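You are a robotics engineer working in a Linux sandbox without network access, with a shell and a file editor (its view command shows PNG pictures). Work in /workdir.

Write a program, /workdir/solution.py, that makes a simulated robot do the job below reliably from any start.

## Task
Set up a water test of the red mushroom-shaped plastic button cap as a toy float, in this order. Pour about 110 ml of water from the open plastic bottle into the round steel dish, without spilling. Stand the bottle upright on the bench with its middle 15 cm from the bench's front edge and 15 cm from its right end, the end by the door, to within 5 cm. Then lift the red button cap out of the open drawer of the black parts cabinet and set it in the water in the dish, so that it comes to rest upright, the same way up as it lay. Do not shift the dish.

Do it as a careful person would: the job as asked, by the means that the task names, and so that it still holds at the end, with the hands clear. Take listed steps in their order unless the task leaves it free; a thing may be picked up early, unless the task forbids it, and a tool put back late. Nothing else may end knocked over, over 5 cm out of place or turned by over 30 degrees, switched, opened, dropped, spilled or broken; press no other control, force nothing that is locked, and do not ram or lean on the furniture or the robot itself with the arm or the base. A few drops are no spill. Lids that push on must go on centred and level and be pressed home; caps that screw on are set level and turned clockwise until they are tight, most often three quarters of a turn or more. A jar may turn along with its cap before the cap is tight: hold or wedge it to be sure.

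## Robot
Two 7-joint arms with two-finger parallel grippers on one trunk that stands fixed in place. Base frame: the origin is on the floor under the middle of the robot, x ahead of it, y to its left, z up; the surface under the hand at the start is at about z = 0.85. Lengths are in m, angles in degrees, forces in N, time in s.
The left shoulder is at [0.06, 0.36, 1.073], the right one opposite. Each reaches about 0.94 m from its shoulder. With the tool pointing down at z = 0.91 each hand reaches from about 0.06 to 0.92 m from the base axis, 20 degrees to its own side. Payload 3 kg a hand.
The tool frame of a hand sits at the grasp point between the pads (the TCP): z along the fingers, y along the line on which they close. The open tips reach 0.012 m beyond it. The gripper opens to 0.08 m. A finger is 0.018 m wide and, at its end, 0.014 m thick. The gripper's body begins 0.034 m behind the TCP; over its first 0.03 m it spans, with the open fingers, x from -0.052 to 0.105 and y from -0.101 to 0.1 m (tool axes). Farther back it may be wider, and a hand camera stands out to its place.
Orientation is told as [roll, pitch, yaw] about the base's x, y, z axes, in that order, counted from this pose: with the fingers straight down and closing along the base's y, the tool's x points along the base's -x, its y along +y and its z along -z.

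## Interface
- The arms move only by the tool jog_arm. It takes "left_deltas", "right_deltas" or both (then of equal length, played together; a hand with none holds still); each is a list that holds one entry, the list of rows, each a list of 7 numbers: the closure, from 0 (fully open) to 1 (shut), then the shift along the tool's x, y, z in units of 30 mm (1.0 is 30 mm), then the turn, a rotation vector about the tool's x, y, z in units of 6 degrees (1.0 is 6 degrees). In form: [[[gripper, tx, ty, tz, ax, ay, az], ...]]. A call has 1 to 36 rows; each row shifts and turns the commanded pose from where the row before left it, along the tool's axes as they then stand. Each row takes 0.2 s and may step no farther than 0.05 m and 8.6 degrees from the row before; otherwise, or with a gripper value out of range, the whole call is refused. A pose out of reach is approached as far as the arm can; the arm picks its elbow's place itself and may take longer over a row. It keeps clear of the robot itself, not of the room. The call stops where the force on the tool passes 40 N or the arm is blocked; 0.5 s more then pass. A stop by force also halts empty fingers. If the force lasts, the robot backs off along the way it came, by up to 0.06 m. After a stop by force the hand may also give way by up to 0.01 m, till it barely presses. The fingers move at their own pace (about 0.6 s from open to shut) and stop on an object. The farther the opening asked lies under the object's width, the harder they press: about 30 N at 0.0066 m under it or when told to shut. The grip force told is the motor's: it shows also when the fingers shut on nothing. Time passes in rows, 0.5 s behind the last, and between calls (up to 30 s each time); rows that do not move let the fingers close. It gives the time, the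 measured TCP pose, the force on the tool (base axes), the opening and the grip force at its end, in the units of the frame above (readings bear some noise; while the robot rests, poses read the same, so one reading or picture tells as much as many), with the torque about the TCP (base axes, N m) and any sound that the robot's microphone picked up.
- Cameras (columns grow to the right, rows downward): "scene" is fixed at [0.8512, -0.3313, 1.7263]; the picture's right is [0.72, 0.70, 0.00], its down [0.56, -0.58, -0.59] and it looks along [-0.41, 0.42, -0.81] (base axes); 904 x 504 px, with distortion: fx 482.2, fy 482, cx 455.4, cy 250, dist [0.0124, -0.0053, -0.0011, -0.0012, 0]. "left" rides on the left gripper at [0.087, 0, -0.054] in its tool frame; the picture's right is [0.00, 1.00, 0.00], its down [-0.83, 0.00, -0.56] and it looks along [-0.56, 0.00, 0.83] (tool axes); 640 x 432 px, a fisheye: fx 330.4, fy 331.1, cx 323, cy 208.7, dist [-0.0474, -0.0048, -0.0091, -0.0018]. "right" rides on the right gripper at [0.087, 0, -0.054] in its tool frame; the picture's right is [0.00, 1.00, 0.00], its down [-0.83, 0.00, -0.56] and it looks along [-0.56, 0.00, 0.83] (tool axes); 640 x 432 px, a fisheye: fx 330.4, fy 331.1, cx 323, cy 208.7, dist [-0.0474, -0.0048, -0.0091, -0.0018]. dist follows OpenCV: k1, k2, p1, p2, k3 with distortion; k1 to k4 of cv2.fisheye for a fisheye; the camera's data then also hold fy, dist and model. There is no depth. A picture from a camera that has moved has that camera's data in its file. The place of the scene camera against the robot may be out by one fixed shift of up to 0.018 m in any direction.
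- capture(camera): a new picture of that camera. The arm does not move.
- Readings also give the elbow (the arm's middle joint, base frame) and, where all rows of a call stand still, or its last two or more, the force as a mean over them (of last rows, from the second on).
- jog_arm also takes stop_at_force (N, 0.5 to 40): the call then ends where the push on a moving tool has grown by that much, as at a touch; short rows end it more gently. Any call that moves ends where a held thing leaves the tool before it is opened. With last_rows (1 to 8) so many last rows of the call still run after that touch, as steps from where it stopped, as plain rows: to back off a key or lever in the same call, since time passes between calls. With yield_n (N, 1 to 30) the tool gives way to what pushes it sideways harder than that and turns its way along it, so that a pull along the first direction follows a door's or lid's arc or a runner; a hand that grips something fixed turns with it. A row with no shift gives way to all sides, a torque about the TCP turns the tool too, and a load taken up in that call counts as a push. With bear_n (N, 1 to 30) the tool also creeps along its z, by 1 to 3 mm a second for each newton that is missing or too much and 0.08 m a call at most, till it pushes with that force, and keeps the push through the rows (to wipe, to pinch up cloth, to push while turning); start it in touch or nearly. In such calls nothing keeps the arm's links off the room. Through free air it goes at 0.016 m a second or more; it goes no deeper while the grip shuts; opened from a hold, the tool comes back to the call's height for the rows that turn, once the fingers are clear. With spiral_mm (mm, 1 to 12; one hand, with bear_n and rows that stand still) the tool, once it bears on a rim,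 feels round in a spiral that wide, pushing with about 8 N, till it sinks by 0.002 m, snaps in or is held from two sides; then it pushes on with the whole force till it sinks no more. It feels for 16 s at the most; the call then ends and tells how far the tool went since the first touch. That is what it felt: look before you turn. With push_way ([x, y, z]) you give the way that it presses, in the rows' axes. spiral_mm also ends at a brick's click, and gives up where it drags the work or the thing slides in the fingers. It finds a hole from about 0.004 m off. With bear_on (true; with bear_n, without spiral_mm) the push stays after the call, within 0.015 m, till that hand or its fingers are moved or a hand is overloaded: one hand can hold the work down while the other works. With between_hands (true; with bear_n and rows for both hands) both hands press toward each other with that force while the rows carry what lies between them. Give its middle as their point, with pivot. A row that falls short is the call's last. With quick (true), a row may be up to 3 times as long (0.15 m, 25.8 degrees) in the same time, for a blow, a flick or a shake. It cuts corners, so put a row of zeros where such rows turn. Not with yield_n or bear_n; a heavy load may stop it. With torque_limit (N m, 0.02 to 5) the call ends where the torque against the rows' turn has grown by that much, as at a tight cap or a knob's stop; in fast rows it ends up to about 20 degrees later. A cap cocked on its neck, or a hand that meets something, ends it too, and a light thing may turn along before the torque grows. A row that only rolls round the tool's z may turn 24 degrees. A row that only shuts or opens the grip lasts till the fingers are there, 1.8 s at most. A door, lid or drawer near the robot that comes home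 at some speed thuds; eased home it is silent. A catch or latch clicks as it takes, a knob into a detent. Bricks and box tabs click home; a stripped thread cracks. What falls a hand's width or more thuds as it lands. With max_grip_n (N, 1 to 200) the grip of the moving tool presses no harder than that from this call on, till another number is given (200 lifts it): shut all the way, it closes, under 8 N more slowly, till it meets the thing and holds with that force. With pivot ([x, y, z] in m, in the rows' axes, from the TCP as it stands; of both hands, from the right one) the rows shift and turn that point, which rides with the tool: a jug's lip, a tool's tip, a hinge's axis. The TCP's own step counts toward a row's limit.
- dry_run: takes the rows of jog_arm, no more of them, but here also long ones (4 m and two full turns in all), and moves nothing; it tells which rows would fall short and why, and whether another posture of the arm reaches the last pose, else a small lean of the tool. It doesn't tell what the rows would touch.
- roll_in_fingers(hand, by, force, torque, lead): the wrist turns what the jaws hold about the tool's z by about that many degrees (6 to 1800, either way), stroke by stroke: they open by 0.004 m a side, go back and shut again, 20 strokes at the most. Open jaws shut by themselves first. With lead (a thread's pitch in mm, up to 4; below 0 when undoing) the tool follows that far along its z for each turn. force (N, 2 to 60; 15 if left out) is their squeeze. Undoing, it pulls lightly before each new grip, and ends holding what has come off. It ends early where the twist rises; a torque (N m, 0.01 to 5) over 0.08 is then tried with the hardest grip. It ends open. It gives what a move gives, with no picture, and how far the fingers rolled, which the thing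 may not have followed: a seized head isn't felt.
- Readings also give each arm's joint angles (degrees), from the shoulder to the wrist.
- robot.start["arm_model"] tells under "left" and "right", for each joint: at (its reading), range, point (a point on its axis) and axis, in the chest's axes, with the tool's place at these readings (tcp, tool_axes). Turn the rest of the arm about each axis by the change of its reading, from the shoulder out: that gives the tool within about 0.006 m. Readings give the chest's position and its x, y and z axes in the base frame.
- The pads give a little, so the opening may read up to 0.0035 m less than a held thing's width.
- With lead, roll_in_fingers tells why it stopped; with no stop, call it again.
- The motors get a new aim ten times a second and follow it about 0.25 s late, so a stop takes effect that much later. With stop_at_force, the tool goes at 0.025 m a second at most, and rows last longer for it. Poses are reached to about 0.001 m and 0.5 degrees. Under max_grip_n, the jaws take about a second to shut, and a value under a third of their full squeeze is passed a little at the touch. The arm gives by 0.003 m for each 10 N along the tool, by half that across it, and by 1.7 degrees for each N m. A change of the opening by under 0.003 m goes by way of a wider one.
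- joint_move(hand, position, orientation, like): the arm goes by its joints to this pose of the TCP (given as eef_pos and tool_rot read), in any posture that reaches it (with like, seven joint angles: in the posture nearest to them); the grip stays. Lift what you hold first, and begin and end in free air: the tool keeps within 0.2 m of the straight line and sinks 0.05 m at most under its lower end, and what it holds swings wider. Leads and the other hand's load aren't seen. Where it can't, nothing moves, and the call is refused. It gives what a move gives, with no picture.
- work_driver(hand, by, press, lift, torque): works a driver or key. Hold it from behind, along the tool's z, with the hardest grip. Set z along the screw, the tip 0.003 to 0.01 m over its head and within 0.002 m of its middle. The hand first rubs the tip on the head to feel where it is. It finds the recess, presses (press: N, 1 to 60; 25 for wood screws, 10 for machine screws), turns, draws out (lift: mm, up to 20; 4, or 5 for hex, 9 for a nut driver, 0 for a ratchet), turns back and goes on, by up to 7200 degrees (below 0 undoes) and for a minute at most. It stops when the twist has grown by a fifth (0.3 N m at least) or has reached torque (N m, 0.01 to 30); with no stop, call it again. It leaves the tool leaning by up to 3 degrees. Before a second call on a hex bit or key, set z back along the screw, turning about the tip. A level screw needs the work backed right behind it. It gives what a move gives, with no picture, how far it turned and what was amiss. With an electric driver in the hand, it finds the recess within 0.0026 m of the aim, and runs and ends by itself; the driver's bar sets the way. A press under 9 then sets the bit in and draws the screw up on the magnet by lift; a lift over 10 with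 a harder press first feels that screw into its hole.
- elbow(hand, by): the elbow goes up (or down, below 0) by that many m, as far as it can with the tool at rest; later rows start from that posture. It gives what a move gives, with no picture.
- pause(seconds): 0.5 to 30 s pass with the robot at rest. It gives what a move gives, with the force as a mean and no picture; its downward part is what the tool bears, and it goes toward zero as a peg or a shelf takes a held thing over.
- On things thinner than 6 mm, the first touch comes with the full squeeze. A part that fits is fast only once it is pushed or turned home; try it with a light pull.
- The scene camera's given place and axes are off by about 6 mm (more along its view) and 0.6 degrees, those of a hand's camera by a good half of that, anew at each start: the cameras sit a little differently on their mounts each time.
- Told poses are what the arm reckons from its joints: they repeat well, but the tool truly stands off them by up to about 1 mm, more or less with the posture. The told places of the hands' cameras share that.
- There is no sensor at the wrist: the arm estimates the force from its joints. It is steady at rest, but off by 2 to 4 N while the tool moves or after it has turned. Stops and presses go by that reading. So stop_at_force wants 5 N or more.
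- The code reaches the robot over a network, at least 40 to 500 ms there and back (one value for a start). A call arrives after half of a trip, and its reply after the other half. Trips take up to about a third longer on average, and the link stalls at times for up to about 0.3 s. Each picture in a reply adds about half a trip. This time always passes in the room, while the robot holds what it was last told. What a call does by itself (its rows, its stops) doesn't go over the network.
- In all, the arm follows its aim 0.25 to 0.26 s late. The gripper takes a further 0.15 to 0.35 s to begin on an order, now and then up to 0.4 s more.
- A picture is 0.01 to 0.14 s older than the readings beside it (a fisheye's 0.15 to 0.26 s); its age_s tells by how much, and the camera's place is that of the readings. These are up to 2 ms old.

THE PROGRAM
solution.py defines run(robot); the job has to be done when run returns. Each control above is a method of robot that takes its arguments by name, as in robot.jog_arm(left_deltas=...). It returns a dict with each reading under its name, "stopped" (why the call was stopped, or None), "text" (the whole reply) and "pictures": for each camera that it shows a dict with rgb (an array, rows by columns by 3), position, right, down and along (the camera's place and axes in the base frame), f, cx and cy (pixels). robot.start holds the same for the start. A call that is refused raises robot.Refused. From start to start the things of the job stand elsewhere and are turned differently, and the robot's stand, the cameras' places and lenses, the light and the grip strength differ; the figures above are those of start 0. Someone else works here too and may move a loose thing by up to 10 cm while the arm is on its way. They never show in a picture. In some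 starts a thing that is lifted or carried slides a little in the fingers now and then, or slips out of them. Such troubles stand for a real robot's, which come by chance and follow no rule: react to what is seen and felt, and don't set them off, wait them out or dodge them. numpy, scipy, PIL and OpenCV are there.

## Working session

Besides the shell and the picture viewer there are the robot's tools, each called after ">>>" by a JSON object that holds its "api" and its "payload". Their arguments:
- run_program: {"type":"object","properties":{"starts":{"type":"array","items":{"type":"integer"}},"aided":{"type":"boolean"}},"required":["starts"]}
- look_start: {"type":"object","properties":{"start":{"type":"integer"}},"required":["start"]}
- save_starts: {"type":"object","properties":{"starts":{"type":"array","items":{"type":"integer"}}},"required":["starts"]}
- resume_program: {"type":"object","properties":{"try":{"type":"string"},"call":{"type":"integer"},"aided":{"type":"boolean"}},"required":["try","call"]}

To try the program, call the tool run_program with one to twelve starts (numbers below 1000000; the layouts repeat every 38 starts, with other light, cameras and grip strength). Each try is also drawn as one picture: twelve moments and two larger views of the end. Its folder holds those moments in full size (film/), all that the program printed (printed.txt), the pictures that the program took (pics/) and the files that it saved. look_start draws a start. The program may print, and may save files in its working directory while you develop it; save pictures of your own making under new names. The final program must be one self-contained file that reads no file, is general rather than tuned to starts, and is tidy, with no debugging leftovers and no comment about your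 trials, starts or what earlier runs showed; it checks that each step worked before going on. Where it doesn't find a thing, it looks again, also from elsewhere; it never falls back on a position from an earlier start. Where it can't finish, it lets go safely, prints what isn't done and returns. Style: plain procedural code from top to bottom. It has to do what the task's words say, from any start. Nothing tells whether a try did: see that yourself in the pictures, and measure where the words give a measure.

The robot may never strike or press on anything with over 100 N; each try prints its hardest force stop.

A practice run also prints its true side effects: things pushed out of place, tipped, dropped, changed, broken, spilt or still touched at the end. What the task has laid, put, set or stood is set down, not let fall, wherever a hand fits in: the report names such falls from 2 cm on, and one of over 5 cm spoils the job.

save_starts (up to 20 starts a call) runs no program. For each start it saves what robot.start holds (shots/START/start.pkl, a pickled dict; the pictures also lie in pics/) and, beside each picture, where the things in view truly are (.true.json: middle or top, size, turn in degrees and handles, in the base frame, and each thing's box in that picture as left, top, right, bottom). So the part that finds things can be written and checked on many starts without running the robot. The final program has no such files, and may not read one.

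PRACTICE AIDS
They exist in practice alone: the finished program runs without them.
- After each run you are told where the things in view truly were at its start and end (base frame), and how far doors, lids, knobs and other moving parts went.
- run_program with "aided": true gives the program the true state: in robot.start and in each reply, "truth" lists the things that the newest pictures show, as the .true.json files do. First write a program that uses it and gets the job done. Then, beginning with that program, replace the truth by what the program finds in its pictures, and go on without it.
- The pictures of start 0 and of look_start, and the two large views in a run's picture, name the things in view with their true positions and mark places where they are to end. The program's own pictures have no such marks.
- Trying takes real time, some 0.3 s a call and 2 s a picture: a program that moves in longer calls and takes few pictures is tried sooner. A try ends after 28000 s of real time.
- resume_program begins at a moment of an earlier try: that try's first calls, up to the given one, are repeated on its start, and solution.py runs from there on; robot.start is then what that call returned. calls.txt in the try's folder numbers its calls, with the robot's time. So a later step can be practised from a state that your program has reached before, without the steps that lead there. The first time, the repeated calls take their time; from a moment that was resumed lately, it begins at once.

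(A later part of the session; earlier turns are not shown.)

View /workdir/tmp/m.png

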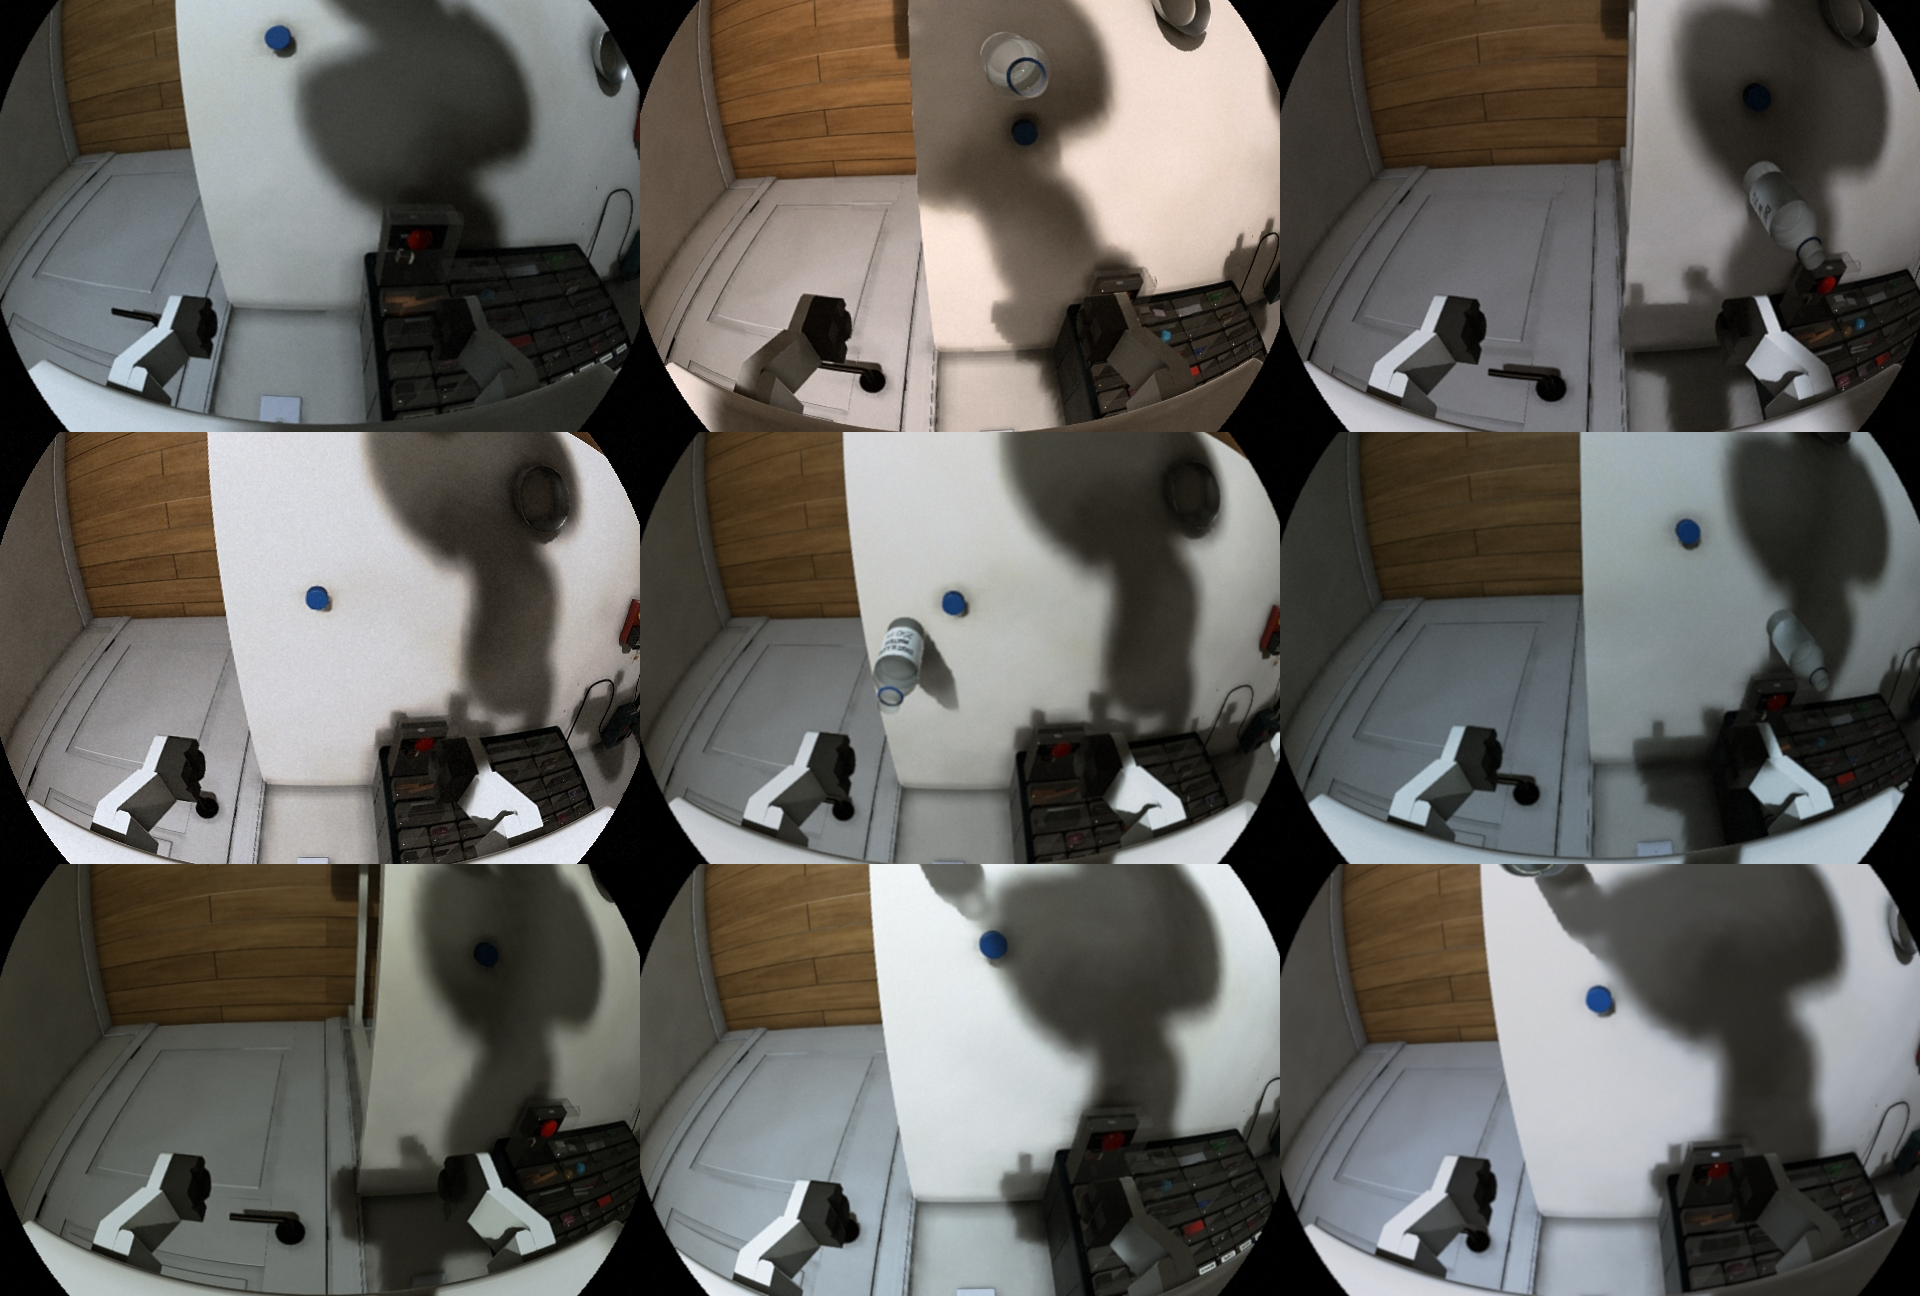

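View /workdir/tmp/z.png

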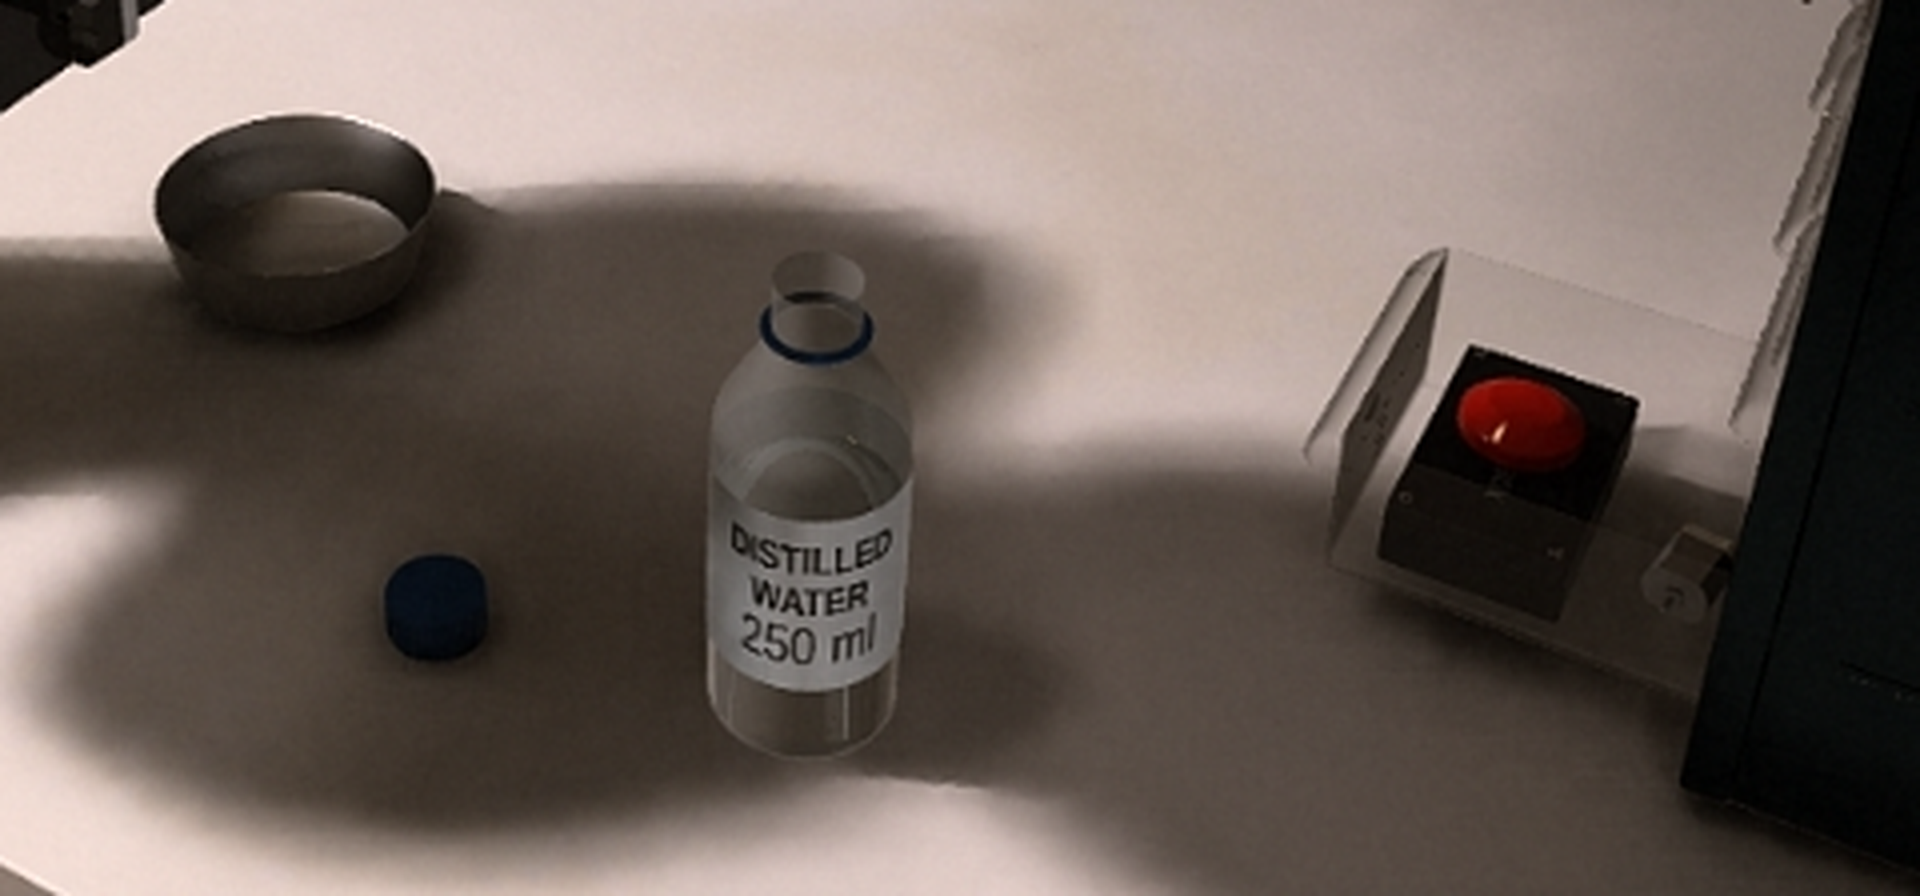

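>>> {"api": "save_starts", "payload": {"starts": [20,21,22,23,24,25,26,27,28,29,30,31,32,33,34,35,36,37]}}

```text
shots/20: start.pkl, pics/000_scene.true.json, pics/000_right.true.json, pics/000_left.true.json
shots/21: start.pkl, pics/000_scene.true.json, pics/000_right.true.json, pics/000_left.true.json
shots/22: start.pkl, pics/000_scene.true.json, pics/000_right.true.json, pics/000_left.true.json
shots/23: start.pkl, pics/000_scene.true.json, pics/000_right.true.json, pics/000_left.true.json
shots/24: start.pkl, pics/000_scene.true.json, pics/000_right.true.json, pics/000_left.true.json
shots/25: start.pkl, pics/000_scene.true.json, pics/000_right.true.json, pics/000_left.true.json
shots/26: start.pkl, pics/000_scene.true.json, pics/000_right.true.json, pics/000_left.true.json
shots/27: start.pkl, pics/000_scene.true.json, pics/000_right.true.json, pics/000_left.true.json
shots/28: start.pkl, pics/000_scene.true.json, pics/000_right.true.json, pics/000_left.true.json
shots/29: start.pkl, pics/000_scene.true.json, pics/000_right.true.json, pics/000_left.true.json
shots/30: start.pkl, pics/000_scene.true.json, pics/000_right.true.json, pics/000_left.true.json
shots/31: start.pkl, pics/000_scene.true.json, pics/000_right.true.json, pics/000_left.true.json
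shots/32: start.pkl, pics/000_scene.true.json, pics/000_right.true.json, pics/000_left.true.json
shots/33: start.pkl, pics/000_scene.true.json, pics/000_right.true.json, pics/000_left.true.json
shots/34: start.pkl, pics/000_scene.true.json, pics/000_right.true.json, pics/000_left.true.json
shots/35: start.pkl, pics/000_scene.true.json, pics/000_right.true.json, pics/000_left.true.json
shots/36: start.pkl, pics/000_scene.true.json, pics/000_right.true.json, pics/000_left.true.json
shots/37: start.pkl, pics/000_scene.true.json, pics/000_right.true.json, pics/000_left.true.json
```

```bash
cd /workdir; cat > tab.py <<'E'
import json,pickle,sys,glob,os
import numpy as np
L={}
for n in sorted(int(os.path.basename(d)) for d in glob.glob('shots/*')):
    if n>37: continue
    s=pickle.load(open(f'shots/{n}/start.pkl','rb'))
    T={}
    for c in ['scene','left','right']:
        for t in json.load(open(f'shots/{n}/pics/000_{c}.true.json'))['things']: T[t['name']]=t
    g=lambda k:T[k]['centre'][:2] if k in T else None
    b,d,c=g('distilled water bottle'),g('parts dish'),g('mushroom button cap')
    L[n]=dict(bottle=b,dish=d,cap=c)
    goal=np.array(c)+[-0.447,-0.191] if c else None
    print(n,'bottle',b,'dish',d,'cap',c,'goal',np.round(goal,2) if c else None,'b-d %.2f'%np.linalg.norm(np.array(b)-d) if b and d else '', 'g-d %.2f'%np.linalg.norm(goal-d) if c and d else '')
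json.dump(L,open('layouts.json','w'))
E
python3 tab.py
```

```text
0 bottle [0.744, -0.124] dish [0.377, 0.228] cap [0.877, 0.021] goal [ 0.43 -0.17] b-d 0.51 g-d 0.40
1 bottle [0.353, -0.222] dish [0.478, 0.315] cap [0.827, -0.029] goal [ 0.38 -0.22] b-d 0.55 g-d 0.54
2 bottle [0.452, -0.109] dish [0.329, 0.126] cap [0.827, 0.121] goal [ 0.38 -0.07] b-d 0.27 g-d 0.20
3 bottle [0.662, -0.147] dish [0.399, -0.052] cap [0.827, 0.021] goal [ 0.38 -0.17] b-d 0.28 g-d 0.12
4 bottle [0.709, -0.112] dish [0.445, 0.373] cap [0.877, 0.021] goal [ 0.43 -0.17] b-d 0.55 g-d 0.54
5 bottle [0.321, -0.159] dish [0.415, 0.044] cap [0.877, -0.079] goal [ 0.43 -0.27] b-d 0.22 g-d 0.31
6 bottle [0.385, -0.176] dish [0.356, -0.035] cap [0.877, 0.021] goal [ 0.43 -0.17] b-d 0.14 g-d 0.15
7 bottle [0.608, 0.094] dish [0.39, -0.05] cap [0.877, -0.029] goal [ 0.43 -0.22] b-d 0.26 g-d 0.17
8 bottle [0.654, -0.352] dish [0.395, 0.064] cap [0.877, -0.079] goal [ 0.43 -0.27] b-d 0.49 g-d 0.34
9 bottle [0.745, -0.093] dish [0.373, -0.075] cap [0.877, -0.079] goal [ 0.43 -0.27] b-d 0.37 g-d 0.20
10 bottle [0.574, -0.052] dish [0.418, -0.094] cap [0.877, -0.079] goal [ 0.43 -0.27] b-d 0.16 g-d 0.18
11 bottle [0.475, -0.158] dish [0.45, 0.212] cap [0.877, 0.021] goal [ 0.43 -0.17] b-d 0.37 g-d 0.38
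12 bottle [0.483, -0.086] dish [0.34, 0.078] cap [0.877, -0.029] goal [ 0.43 -0.22] b-d 0.22 g-d 0.31
13 bottle [0.335, -0.102] dish [0.457, 0.232] cap [0.877, -0.029] goal [ 0.43 -0.22] b-d 0.36 g-d 0.45
14 bottle [0.401, -0.232] dish [0.318, 0.057] cap [0.827, 0.021] goal [ 0.38 -0.17] b-d 0.30 g-d 0.24
15 bottle [0.34, -0.154] dish [0.453, 0.161] cap [0.827, -0.079] goal [ 0.38 -0.27] b-d 0.33 g-d 0.44
16 bottle [0.571, -0.073] dish [0.472, 0.322] cap [0.827, -0.029] goal [ 0.38 -0.22] b-d 0.41 g-d 0.55
17 bottle [0.436, -0.312] dish [0.355, 0.266] cap [0.877, -0.029] goal [ 0.43 -0.22] b-d 0.58 g-d 0.49
18 bottle [0.464, -0.178] dish [0.456, 0.077] cap [0.877, -0.029] goal [ 0.43 -0.22] b-d 0.26 g-d 0.30
19 bottle [0.365, -0.288] dish [0.352, 0.286] cap [0.827, -0.029] goal [ 0.38 -0.22] b-d 0.57 g-d 0.51
20 bottle [0.773, -0.088] dish [0.428, 0.018] cap [0.877, 0.021] goal [ 0.43 -0.17] b-d 0.36 g-d 0.19
21 bottle [0.63, -0.224] dish [0.475, 0.323] cap [0.827, -0.029] goal [ 0.38 -0.22] b-d 0.57 g-d 0.55
22 bottle [0.407, -0.062] dish [0.401, 0.173] cap [0.827, -0.029] goal [ 0.38 -0.22] b-d 0.24 g-d 0.39
23 bottle [0.633, -0.046] dish [0.381, 0.251] cap [0.877, 0.021] goal [ 0.43 -0.17] b-d 0.39 g-d 0.42
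24 bottle [0.769, -0.106] dish [0.429, 0.109] cap [0.877, -0.029] goal [ 0.43 -0.22] b-d 0.40 g-d 0.33
25 bottle [0.673, 0.116] dish [0.339, 0.148] cap [0.877, 0.071] goal [ 0.43 -0.12] b-d 0.34 g-d 0.28
26 bottle [0.732, 0.006] dish [0.52, -0.029] cap [0.877, 0.021] goal [ 0.43 -0.17] b-d 0.21 g-d 0.17
27 bottle [0.668, -0.114] dish [0.474, 0.259] cap [0.877, -0.029] goal [ 0.43 -0.22] b-d 0.42 g-d 0.48
28 bottle [0.681, -0.265] dish [0.503, 0.172] cap [0.877, -0.029] goal [ 0.43 -0.22] b-d 0.47 g-d 0.40
29 bottle [0.596, -0.006] dish [0.463, 0.019] cap [0.877, -0.029] goal [ 0.43 -0.22] b-d 0.14 g-d 0.24
30 bottle [0.437, -0.218] dish [0.565, 0.156] cap [0.927, -0.029] goal [ 0.48 -0.22] b-d 0.40 g-d 0.39
31 bottle [0.645, -0.131] dish [0.32, 0.102] cap [0.827, 0.021] goal [ 0.38 -0.17] b-d 0.40 g-d 0.28
32 bottle [0.489, -0.193] dish [0.359, 0.111] cap [0.877, -0.029] goal [ 0.43 -0.22] b-d 0.33 g-d 0.34
33 bottle [0.359, -0.181] dish [0.473, -0.004] cap [0.877, -0.029] goal [ 0.43 -0.22] b-d 0.21 g-d 0.22
34 bottle [0.43, -0.024] dish [0.283, 0.188] cap [0.777, -0.029] goal [ 0.33 -0.22] b-d 0.26 g-d 0.41
35 bottle [0.311, -0.145] dish [0.347, 0.274] cap [0.827, -0.029] goal [ 0.38 -0.22] b-d 0.42 g-d 0.50
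36 bottle [0.282, -0.114] dish [0.439, 0.241] cap [0.827, -0.029] goal [ 0.38 -0.22] b-d 0.39 g-d 0.46
37 bottle [0.551, 0.088] dish [0.388, 0.193] cap [0.877, -0.029] goal [ 0.43 -0.22] b-d 0.19 g-d 0.42
```

>>> {"api": "look_start", "payload": {"start": 1}}

```text
clock: 0.0
left_eef_pos: [0.6283, 0.2805, 1.1794]
left_tool_rot: [0.0, 0.0, 0.0]
left_ft_force: [0.0, 0.0, 0.0]
left_wrist_torque: [0.0, 0.0, 0.0]
left_opening: 0.0801
left_finger_force: 0.1
left_joint angles: [3.7, 1.9, 4.3, 100.2, -0.1, 77.9, 8.1]
left_elbow: [0.152, 0.348, 1.3862]
right_eef_pos: [0.6136, -0.1727, 1.2149]
right_tool_rot: [0.1, 0.0, -0.1]
right_ft_force: [0.0, 0.0, 0.0]
right_wrist_torque: [0.0, 0.0, 0.0]
right_opening: 0.0801
right_finger_force: 0.0
right_joint angles: [13.7, 4.2, 5.2, 92.1, -0.3, 83.6, 19.0]
right_elbow: [0.16, -0.3278, 1.3821]
chest position: [0.0001, 0.0, 1.0728]
chest axes: [[1.0, -0.0002, 0.0], [0.0002, 1.0, 0.0], [0.0, 0.0, 1.0]]
pictures: runs/003_start1/pics/000_scene.png, runs/003_start1/pics/000_right.png, runs/003_start1/pics/000_left.png
```

```bash
cd /workdir; mkdir -p dev; cat > dev/kin.py <<'E'
import numpy as np, pickle
from scipy.spatial.transform import Rotation as Rot
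def rot(axis, deg):
    a=np.asarray(axis,float); a=a/np.linalg.norm(a); t=np.radians(deg)
    K=np.array([[0,-a[2],a[1]],[a[2],0,-a[0]],[-a[1],a[0],0]])
    return np.eye(3)+np.sin(t)*K+(1-np.cos(t))*K@K
def model(start,hand):
    m=start['arm_model'][hand]; c=np.array(start['chest position'])
    return dict(at=np.array(m['at']),range=np.array(m['range']),point=np.array(m['point'])+c,axis=np.array(m['axis']),tcp=np.array(m['tcp'])+c,R=np.array(m['tool_axes']).T)
def fk(m,q):
    R=np.eye(3);t=np.zeros(3);P=[];A=[]
    for i in range(7):
        P.append(R@m['point'][i]+t);A.append(R@m['axis'][i])
        Ri=rot(m['axis'][i],q[i]-m['at'][i])
        t=t+R@(m['point'][i]-Ri@m['point'][i]);R=R@Ri
    return R@m['tcp']+t,R@m['R'],np.array(P),np.array(A)
def ik(m,p,R,q,it=60):
    q=np.array(q,float)
    for _ in range(it):
        t,Rt,P,A=fk(m,q)
        e=np.r_[p-t,0.3*Rot.from_matrix(R@Rt.T).as_rotvec()]
        if np.linalg.norm(e)<3e-4: return q,True
        J=np.vstack([np.cross(A,t-P).T,0.3*A.T])
        d=np.degrees(J.T@np.linalg.solve(J@J.T+1e-4*np.eye(6),e))
        d*=min(1,20/np.abs(d).max())
        q=np.clip(q+d,m['range'][:,0],m['range'][:,1])
    return q,False
def tool(az,dip):
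    z=np.array([np.cos(np.radians(az)),np.sin(np.radians(az)),0]);x=np.array([0,0,1.]);y=np.cross(z,x)
    return np.c_[x,y,z]@rot([0,1,0],-dip)
if __name__=='__main__':
    s=pickle.load(open('/workdir/shots/0/start.pkl','rb'))
    np.set_printoptions(precision=2,suppress=True,linewidth=200)
    rng=np.random.default_rng(0)
    for hand in ['right','left']:
      m=model(s,hand)
      for name,xy,dip in [('b',(0.33,-0.15),0),('b',(0.45,-0.25),0),('b',(0.6,0.05),0),('b',(0.75,-0.1),0),('d',(0.4,-0.05),85),('d',(0.4,0.25),85)]:
        out=[]
        for az in range(-180,180,30):
            R=tool(az,dip);p=np.array([*xy,0.93])
            if dip: p=p-0.09*R[:,0]
            best=None
            for k in range(14):
                q0=m['range'].mean(1)+rng.uniform(-1,1,7)*[60,50,60,50,150,80,150]
                q,ok=ik(m,p,R,q0,40)
                if not ok or abs(q[2])>90: continue
                _,_,P,A=fk(m,q)
                low=min(P[4,2]-0.05,P[4,2]-abs(A[5,2])*0.082-0.05)-0.85
                mar=np.minimum(q-m['range'][:,0],m['range'][:,1]-q).min()
                sc=min(low*500,mar)
                if best is None or sc>best[0]: best=(sc,q)
            out.append('%d:%s'%(az,'--' if best is None else '%.0f'%best[0]))
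        print(hand,name,xy,' '.join(out))
E
time python3 dev/kin.py
```

```text
right b (0.33, -0.15) -180:55 -150:52 -120:54 -90:54 -60:38 -30:18 0:1 30:-- 60:-- 90:9 120:29 150:46
right b (0.45, -0.25) -180:46 -150:47 -120:45 -90:51 -60:32 -30:14 0:1 30:1 60:13 90:31 120:48 150:47
right b (0.6, 0.05) -180:-- -150:-- -120:-- -90:-- -60:13 -30:24 0:38 30:3 60:27 90:34 120:16 150:--
right b (0.75, -0.1) -180:-- -150:-- -120:-- -90:-- -60:11 -30:29 0:22 30:8 60:44 90:17 120:-- 150:--
right d (0.4, -0.05) -180:47 -150:51 -120:52 -90:49 -60:37 -30:31 0:22 30:11 60:12 90:24 120:34 150:38
right d (0.4, 0.25) -180:52 -150:40 -120:-- -90:39 -60:51 -30:62 0:71 30:61 60:59 90:14 120:10 150:48
left b (0.33, -0.15) -180:27 -150:30 -120:38 -90:33 -60:3 -30:25 0:34 30:30 60:29 90:-- 120:-- 150:--
left b (0.45, -0.25) -180:-- -150:4 -120:23 -90:46 -60:-- -30:23 0:26 30:9 60:-- 90:-- 120:-- 150:--
left b (0.6, 0.05) -180:-- -150:14 -120:24 -90:33 -60:27 -30:-- 0:32 30:32 60:24 90:15 120:-- 150:--
left b (0.75, -0.1) -180:-- -150:-- -120:-- -90:12 -60:37 -30:-- 0:36 30:6 60:-- 90:-- 120:-- 150:--
left d (0.4, -0.05) -180:61 -150:50 -120:28 -90:15 -60:16 -30:25 0:37 30:43 60:57 90:64 120:68 150:68
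left d (0.4, 0.25) -180:31 -150:26 -120:22 -90:12 -60:6 -30:-- 0:1 30:6 60:12 90:25 120:27 150:34
real	0m23.531s
user	0m23.535s
sys	0m0.076s
```

View /workdir/runs/003_start1/pics/000_scene.png

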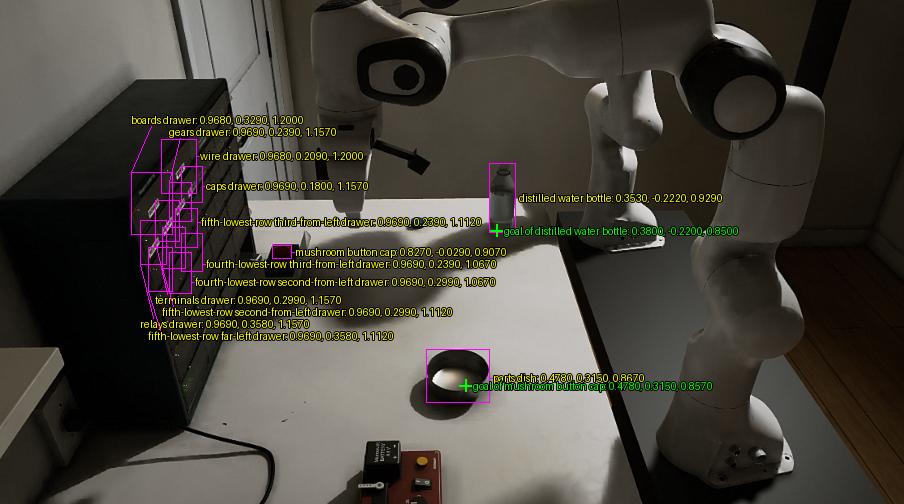

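```bash
cd /workdir; cat > dev/lib0.py <<'E'
import numpy as np, pickle, json
from scipy.spatial.transform import Rotation as Rot
np.set_printoptions(precision=4,suppress=True,linewidth=200)
DOWN=np.diag([-1.,1,-1]); UP=np.array([0,0,1.])
S={}
def rot(axis, deg):
    a=np.asarray(axis,float); a=a/np.linalg.norm(a); t=np.radians(deg)
    K=np.array([[0,-a[2],a[1]],[a[2],0,-a[0]],[-a[1],a[0],0]])
    return np.eye(3)+np.sin(t)*K+(1-np.cos(t))*K@K
def tool(az,dip):
    z=np.array([np.cos(np.radians(az)),np.sin(np.radians(az)),0]);x=np.array([0,0,1.]);y=np.cross(z,x)
    return np.c_[x,y,z]@rot([0,1,0],-dip)
def init(robot):
    S['robot']=robot;S['r']=robot.start;S['grip']={'left':0.,'right':0.};S['truth']={};note(robot.start)
def note(r):
    if 'right_eef_pos' in r: S['r']=r
    t=r.get('truth')
    if t:
        for x in (t['things'] if isinstance(t,dict) else t): S['truth'][x['name']]=x
    return r
def pose(h):
    r=S['r'];return np.array(r[h+'_eef_pos']),Rot.from_euler('xyz',r[h+'_tool_rot'],degrees=True).as_matrix()@DOWN
def line(a,b,step=0.04,turn=8):
    (p0,R0),(p1,R1)=a,b
    v=Rot.from_matrix(R0.T@R1).as_rotvec()
    n=int(np.ceil(max(np.linalg.norm(p1-p0)/step,np.degrees(np.linalg.norm(v))/turn,1)))
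    return [(p0+(p1-p0)*s,R0@Rot.from_rotvec(v*s).as_matrix()) for s in np.arange(1,n+1)/n]
def rows(h,poses):
    p,R=pose(h);out=[]
    for p1,R1 in poses:
        out.append([S['grip'][h],*map(float,R.T@(p1-p)/0.03),*map(float,Rot.from_matrix(R.T@R1).as_rotvec(degrees=True)/6)]);p,R=p1,R1
    return out
def follow(h,poses,tag='',**kw):
    for i in range(0,len(poses),36):
        r=note(S['robot'].jog_arm(**{h+'_deltas':[rows(h,poses[i:i+36])]},**kw))
        if r['stopped']: break
    p,R=pose(h)
    print(tag,h,'t',r['clock'],'err mm',np.round((p-poses[-1][0])*1000,1),'deg',np.round(Rot.from_matrix(poses[-1][1].T@R).as_rotvec(degrees=True),2),'q',r[h+'_joint angles'],'F',r[h+'_ft_force'],'T',r[h+'_wrist_torque'],'o',r[h+'_opening'],r[h+'_finger_force'],r['stopped'] or '')
    return r
def move(h,p,R,tag='',step=0.04,turn=8,**kw):
    return follow(h,line(pose(h),(np.array(p,float),R),step,turn),tag,**kw)
def grip(h,g,n=2,**kw):
    S['grip'][h]=g
    return follow(h,[pose(h)]*n,'grip',**kw)
def snap(c):
    return note(S['robot'].capture(camera=c))['pictures'][c]
def cam_pose(eye,target,roll=0):
    """tool pose with the hand camera at eye, looking at target, picture's right level"""
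    eye=np.array(eye,float);d=np.array(target)-eye;d/=np.linalg.norm(d)
    az=np.degrees(np.arctan2(d[1],d[0]));el=np.degrees(np.arcsin(-d[2]))
    R=tool(az+180,180-el-34)
    return eye-R@np.array([0.087,0,-0.054]),R
E
cat > dev/e1.py <<'E'
def run(robot):
    init(robot)
    print(type(robot.start['truth']))
    b=np.array(S['truth']['distilled water bottle']['centre']);d=np.array(S['truth']['parts dish']['centre'])
    print(S['truth']['distilled water bottle'],S['truth']['parts dish'])
    az=-90;dip=10;H=0.08
    R=tool(az,dip);f=tool(az,0)[:,2]
    g=np.array([b[0],b[1],0.85+H])-0.003*R[:,2]
    move('left',*cam_pose(d+[0.05,0.25,0.2],d+[0,-0.1,0.05]),'obs')
    r=robot.dry_run(right_deltas=[rows('right',line(pose('right'),(g-0.06*f+0.2*UP,R)))])
    print({k:v for k,v in r.items()})
    move('right',g-0.06*f+0.2*UP,tool(az,90),'yaw')
    r=move('right',g-0.06*f+0.2*UP,R,'high')
    print(r.keys(),r['pictures'].keys(),r['text'])
    move('right',g-0.06*f,R,'low')
    snap('right');snap('left');snap('scene')
    move('right',g,R,'in',step=0.015)
    snap('right')
    grip('right',1,3,max_grip_n=30)
    r=note(robot.pause(seconds=3));print(r['text'])
    move('right',g+0.05*UP,R,'lift',step=0.015)
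    for k in range(3):
        r=note(robot.pause(seconds=5));print({k:v for k,v in r.items() if 'right' in k and ('force' in k or 'torque' in k)})
    snap('right')
    print(S['truth']['distilled water bottle'])
E
cat dev/lib0.py dev/e1.py > solution.py
```

```text
(no output)
```

>>> {"api": "run_program", "payload": {"starts": [11], "aided": true}}

```text
start 11: the program ran to its end; ended at 40 s after 17 calls; force stops 0; side effects: water bottle is still touched; picture: runs/004_start11/film.png
truly, at the start (base frame, m): distilled water bottle middle [0.475, -0.158, 0.929], turned -48.0 degrees; parts dish middle [0.45, 0.212, 0.867], turned -109.0 degrees; bench front strip top [0.41, 0.65, 0.85], turned -90.0 degrees; mushroom button cap middle [0.877, 0.021, 0.907], turned -90.0 degrees; lid middle [0.6, -0.18, 0.858], turned -90.0 degrees; battery pack middle [0.641, 0.562, 0.896], turned -90.0 degrees; sweep button middle [0.587, 0.558, 0.883], slid to -0.0 (shut 0.0, open 0.003); gears drawer middle [1.019, 0.289, 1.157], slid to 0.0 (shut 0.0, open 0.118); wire drawer middle [1.018, 0.259, 1.2], slid to 0.0 (shut 0.0, open 0.118); caps drawer middle [1.019, 0.23, 1.157], slid to 0.0 (shut 0.0, open 0.118); fifth-lowest-row third-from-left drawer middle [1.019, 0.289, 1.112], slid to 0.0 (shut 0.0, open 0.118); fifth-lowest-row fourth-from-left drawer middle [1.019, 0.23, 1.112], slid to 0.0 (shut 0.0, open 0.118); terminals drawer middle [1.019, 0.349, 1.157], slid to 0.0 (shut 0.0, open 0.118); fifth-lowest-row second-from-left drawer middle [1.019, 0.349, 1.112], slid to 0.0 (shut 0.0, open 0.118); fourth-lowest-row third-from-left drawer middle [1.019, 0.289, 1.067], slid to 0.0 (shut 0.0, open 0.118); servos drawer middle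 [1.019, 0.17, 1.157], slid to 0.0 (shut 0.0, open 0.118)
truly, at the end (base frame, m): distilled water bottle middle [0.475, -0.159, 0.979], turned -48.0 degrees; parts dish middle [0.45, 0.212, 0.867], turned -109.0 degrees; mushroom button cap middle [0.877, 0.021, 0.907], turned -90.0 degrees; lid middle [0.6, -0.18, 0.858], turned -90.0 degrees; sweep button middle [0.587, 0.558, 0.883], slid to -0.0 (shut 0.0, open 0.003); battery pack middle [0.641, 0.562, 0.896], turned -90.0 degrees; servo tester switch middle [0.587, 0.594, 0.882], turned to -12.0 degrees (shut -12.0, open 12.0); servo tester middle [0.615, 0.6, 0.884], turned -90.0 degrees; project box middle [0.877, 0.021, 0.886], turned -90.0 degrees
truly, parts that move: sweep button slides from 0 (shut) to 3 (open) mm: -0 at the start, -0 to -0 on the way, -0 at the end; gears drawer slides from 0 (shut) to 118 (open) mm: 0 at the start, 0 to 0 on the way, 0 at the end; wire drawer slides from 0 (shut) to 118 (open) mm: 0 at the start, 0 to 0 on the way, 0 at the end; caps drawer slides from 0 (shut) to 118 (open) mm: 0 at the start, 0 to 0 on the way, 0 at the end; fifth-lowest-row third-from-left drawer slides from 0 (shut) to 118 (open) mm: 0 at the start, 0 to 0 on the way, 0 at the end; fifth-lowest-row fourth-from-left drawer slides from 0 (shut) to 118 (open) mm: 0 at the start, 0 to 0 on the way, 0 at the end; terminals drawer slides from 0 (shut) to 118 (open) mm: 0 at the start, 0 to 0 on the way, 0 at the end; fifth-lowest-row second-from-left drawer slides from 0 (shut) to 118 (open) mm: 0 at the start, 0 to 0 on the way, 0 at the end
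.1304]
right_tool_rot: [-0.3, 79.9, 89.8]
right_ft_force: [-0.7, 0.7, -0.5]
right_wrist_torque: [0.18, -0.23, 0.3]
right_opening: 0.08
right_finger_force: 0.0
right_joint angles: [35.9, 24.1, 19.7, 93.6, -53.7, 132.1, -40.0]
right_elbow: [0.206, -0.22, 1.3302]
right joints allow a turn about the tool's z of: [160.0, -170.0]
chest position: [-0.0002, 0.0001, 1.073]
chest axes: [[1.0, 0.0, 0.0], [0.0, 1.0, -0.0001], [0.0, 0.0001, 1.0]]
low right t 12.8 err mm [-0.6 -0.7  0.9] deg [ 0.07  0.2  -0.31] q [36.3, 41.0, 17.4, 96.1, -49.3, 119.5, -23.7] F [-0.3, 0.2, -0.5] T [0.15, -0.28, 0.0] o 0.08 0.1 
in right t 14.9 err mm [-0.8  0.4 -0.5] deg [-0.09  0.1   0.14] q [31.9, 34.5, 16.5, 107.6, -50.4, 113.5, -22.4] F [0.1, 0.4, -1.5] T [0.07, -0.13, 0.35] o 0.08 0.0 
grip right t 17.6 err mm [0.1 0.2 0.3] deg [-0.01 -0.   -0.07] q [31.9, 34.5, 16.5, 107.5, -50.4, 113.5, -22.5] F [0.0, -0.1, -1.5] T [0.06, -0.11, 0.22] o 0.0563 28.2 
clock: 21.4
left_eef_pos: [0.4861, 0.3608, 1.0694]
left_tool_rot: [-0.1, -33.1, -98.1]
left_ft_force: [4.0, 1.0, -0.7]
left_mean force: [3.99, 0.98, -0.74]
left_wrist_torque: [-0.05, 0.5, -0.35]
left_opening: 0.08
left_finger_force: 0.0
left_joint angles: [8.6, -15.2, -20.0, 136.0, 27.5, 71.9, -120.3]
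left_elbow: [0.0562, 0.3888, 1.3979]
right_eef_pos: [0.4743, -0.1544, 0.9303]
right_tool_rot: [-0.3, 80.1, 89.6]
right_ft_force: [0.1, -0.2, -1.6]
right_mean force: [0.15, -0.19, -1.51]
right_wrist_torque: [0.06, -0.12, 0.2]
right_opening: 0.0563
right_finger_force: 28.4
right_joint angles: [31.9, 34.5, 16.5, 107.5, -50.4, 113.5, -22.5]
right_elbow: [0.255, -0.211, 1.2889]
chest position: [-0.0002, 0.0, 1.073]
chest axes: [[1.0, 0.0, 0.0], [0.0, 1.0, 0.0], [0.0, 0.0, 1.0]]
lift right t 22.8 err mm [-0.1 -0.2 -0.2] deg [-0.09  0.1   0.12] q [31.8, 28.8, 17.0, 108.5, -50.4, 116.2, -26.3] F [-1.2, 0.1, -3.4] T [0.03, -0.23, 0.26] o 0.0563 28.7 
{'right_ft_force': [-1.3, 0.2, -3.0], 'right_mean force': [-1.48, 0.36, -3.16], 'right_wrist_torque': [0.04, -0.31, 0.34], 'right_finger_force': 28.9}
{'right_ft_force': [-1.2, 0.4, -3.0], 'right_mean force': [-1.46, 0.24, -2.91], 'right_wrist_torque': [0.12, -0.21, 0.37], 'right_finger_force': 28.5}
{'right_ft_force': [-1.3, 0.7, -2.6], 'right_mean force': [-1.31, 0.61, -2.66], 'right_wrist_torque': [0.14, -0.25, 0.35], 'right_finger_force': 28.3}
{'name': 'distilled water bottle', 'centre': [0.475, -0.159, 0.979], 'size': [0.058, 0.058, 0.158], 'yaw': -48.0, 'tilt': 0, 'foot_top_z': [0.899, 1.058]}
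```

```bash
cd /workdir/runs/004_start11; head -c 2500 printed.txt; ls . pics film; cat calls.txt | cut -c1-200
```

```text
<class 'list'>
{'name': 'distilled water bottle', 'centre': [0.475, -0.158, 0.929], 'size': [0.058, 0.058, 0.158], 'yaw': -48.0, 'tilt': 0, 'foot_top_z': [0.85, 1.008]} {'name': 'parts dish', 'centre': [0.45, 0.212, 0.867], 'size': [0.104, 0.101, 0.035], 'yaw': -109.0, 'tilt': 0, 'foot_top_z': [0.85, 0.885]}
obs left t 3.5 err mm [0.7 0.3 0.4] deg [ 0.09 -0.09  0.14] q [8.6, -15.2, -20.0, 136.0, 27.5, 71.8, -120.4] F [4.9, 0.7, -0.5] T [0.04, 0.5, -0.45] o 0.08 0.0 
{'stopped': None, 'text': 'every row is in reach', 'every row is in reach': '', 'truth': [{'name': 'distilled water bottle', 'centre': [0.475, -0.158, 0.929], 'size': [0.058, 0.058, 0.158], 'yaw': -48.0, 'tilt': 0, 'foot_top_z': [0.85, 1.008]}, {'name': 'parts dish', 'centre': [0.45, 0.212, 0.867], 'size': [0.104, 0.101, 0.035], 'yaw': -109.0, 'tilt': 0, 'foot_top_z': [0.85, 0.885]}, {'name': 'bench front strip', 'top': [0.41, 0.65, 0.85], 'size': [1.84, 0.22], 'yaw': -90.0}, {'name': 'mushroom button cap', 'centre': [0.877, 0.021, 0.907], 'size': [0.038, 0.038, 0.019], 'yaw': -90.0, 'tilt': 0, 'foot_top_z': [0.898, 0.917]}, {'name': 'sweep button', 'centre': [0.587, 0.558, 0.883], 'handles': [[0.587, 0.558, 0.886]], 'moves': 'slides', 'axis': [0.0, 0.0, -1.0], 'now': -0.0, 'shut_open': [0.0, 0.003]}, {'name': 'battery pack', 'centre': [0.641, 0.562, 0.896], 'size': [0.044, 0.048, 0.03], 'yaw': -90.0, 'tilt': 0, 'foot_top_z': [0.881, 0.911]}, {'name': 'servo tester switch', 'centre': [0.587, 0.594, 0.882], 'handles': [[0.586, 0.594, 0.886]], 'moves': 'turns', 'axis': [0.0, 1.0, 0.0], 'pivot': [0.587, 0.594, 0.882], 'now': -12.0, 'shut_open': [-12.0, 12.0]}, {'name': 'lid', 'centre': [0.6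, -0.18, 0.858], 'size': [0.032, 0.032, 0.016], 'yaw': -90.0, 'tilt': 0, 'foot_top_z': [0.85, 0.866]}, {'name': 'servo tester', 'centre': [0.615, 0.6, 0.884], 'size': [0.136, 0.11, 0.069], 'yaw': -90.0, 'tilt': 0, 'foot_top_z': [0.85, 0.919]}, {'name': 'servo horn', 'centre': [0.649, 0.628, 0.921], 'moves': 'turns', 'axis': [0.0, 0.0, -1.0], 'pivot': [0.641, 0.628, 0.919], 'now': -0.0, 'shut_open': [-92.0, 92.0]}, {'name': 'servo angle dial', 'centre': [0.591, 0.638, 0.889], 'handles': [[0.591, 0.638, 0.891]], 'moves': 'turns', 'axis': [0.0, 0.0, -1.0], 'pivot': [0.591, 0.638, 0.88], 'now': -0.0, 'shut_open': [-90.0, 90.0]}, {'name': 'jumper wire', 'centre': [0.557, 0.678, 0.852], 'size': [0.037, 0.011, 0.005], 'yaw': 50.0, 'tilt': 0, 'foot_top_z': [0.85, 0.854]}], 'pictures': {}}
yaw right t 6.7 err mm [-0.2  0.:
calls.txt
film
film.png
pics
printed.txt
solution.py

film:
00_0s.png
01_7s.png
02_7s.png
03_13s.png
04_13s.png
05_21s.png
06_21s.png
07_28s.png
08_34s.png
09_40s.png
10_40s.png
11_40s.png

pics:
000_left.json
000_left.png
000_right.json
000_right.png
000_scene.json
000_scene.png
008_right.json
008_right.png
009_left.json
009_left.png
010_scene.json
010_scene.png
012_right.json
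012_right.png
023_right.json
023_right.png
1 3.5 s jog_arm
2 3.6 s dry_run
3 6.7 s jog_arm
4 10.3 s jog_arm
5 12.8 s jog_arm
6 12.9 s capture
7 13.1 s capture
8 13.4 s capture
9 14.9 s jog_arm
10 15.1 s capture
11 17.6 s jog_arm
12 21.4 s pause
13 22.8 s jog_arm
14 28.5 s pause
15 34.1 s pause
16 39.8 s pause
17 40.0 s capture
```

View /workdir/runs/004_start11/film.png

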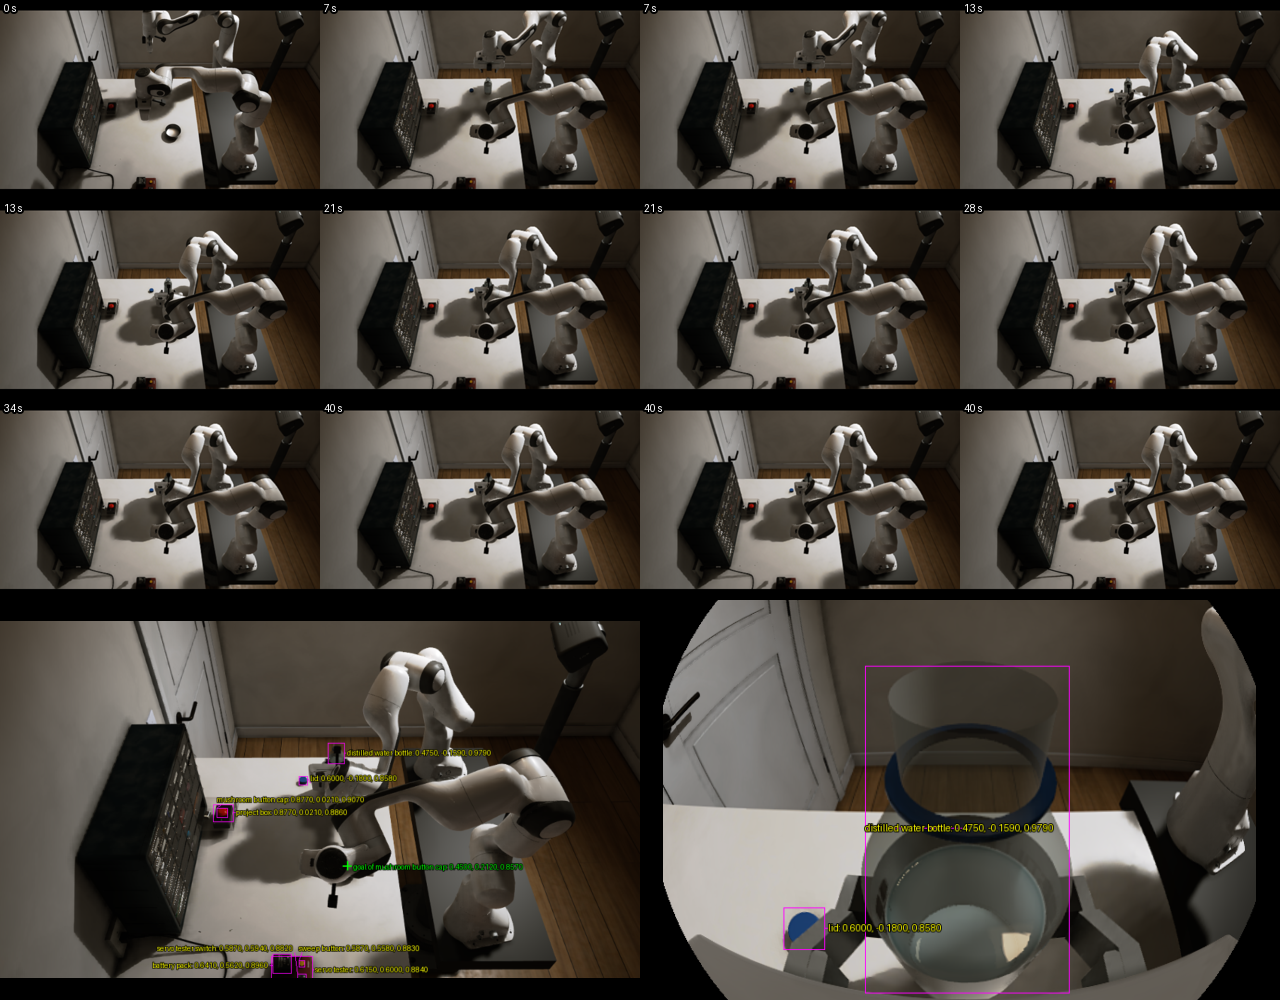

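```bash
cd /workdir; cat > dev/e2.py <<'E'
def run(robot):
    init(robot);S['grip']['right']=1
    b=np.array([0.475,-0.158,0.85]);d=np.array([0.45,0.212,0.85])
    dip=10;H=0.08
    Rg=tool(0,dip)
    lip=Rg.T@(np.array([0.013,0,0.158-H]))+np.array([0,0,0.003])
    def at(az,tilt,lp):
        R=tool(az,dip+tilt);return lp-R@lip,R
    az=0
    f=tool(az,0)[:,2]
    move('left',*cam_pose(d+[0.0,0.26,0.16],d+[-0.03,0,0.04]),'obs')
    L=d-0.02*f
    move('right',*at(az,0,L+0.23*UP),'carry',step=0.03,turn=6)
    snap('right');snap('left')
    h=lambda t:max(0.065,0.158*np.cos(np.radians(t))+0.016*np.sin(np.radians(t))+0.05*min(1,(80-t)/50))
    follow('right',[at(az,t,L+h(t)*UP) for t in np.linspace(0,60,16)],'60')
    snap('right');snap('left')
    t0=60
    for t1 in [66,72,76,80,83]:
        follow('right',[at(az,t,L+h(t)*UP) for t in np.linspace(t0,t1,12)],str(t1));t0=t1
        snap('right');snap('left');print(S['truth']['distilled water bottle'],S['truth']['parts dish'],[ (k,v) for k,v in S['r'].items() if 'sound' in k or 'hear' in k])
    r=note(robot.pause(seconds=4));print(r['right_mean force'])
    snap('right');snap('left')
    follow('right',[at(az,t,L+h(t)*UP) for t in np.linspace(t0,0,20)],'back')
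    r=note(robot.pause(seconds=2));print(r['right_mean force'])
    snap('right');snap('left')
E
cat dev/lib0.py dev/e2.py > solution.py
cat > mont.py <<'E'
import sys
from PIL import Image, ImageDraw
cols=int(sys.argv[1]);sc=float(sys.argv[2]);fs=sys.argv[3:]
ims=[Image.open(f).convert('RGB') for f in fs]
w=int(max(i.width for i in ims)*sc);h=int(max(i.height for i in ims)*sc)
W=Image.new('RGB',(w*cols,h*((len(ims)+cols-1)//cols)))
for k,(i,f) in enumerate(zip(ims,fs)):
    i=i.resize((int(i.width*sc),int(i.height*sc)),Image.LANCZOS);ImageDraw.Draw(i).text((3,3),f.replace('runs/','').replace('pics/',''),fill=(255,255,0))
    W.paste(i,(w*(k%cols),h*(k//cols)))
W.save('/workdir/tmp/m.png')
E
```

```text
(no output)
```

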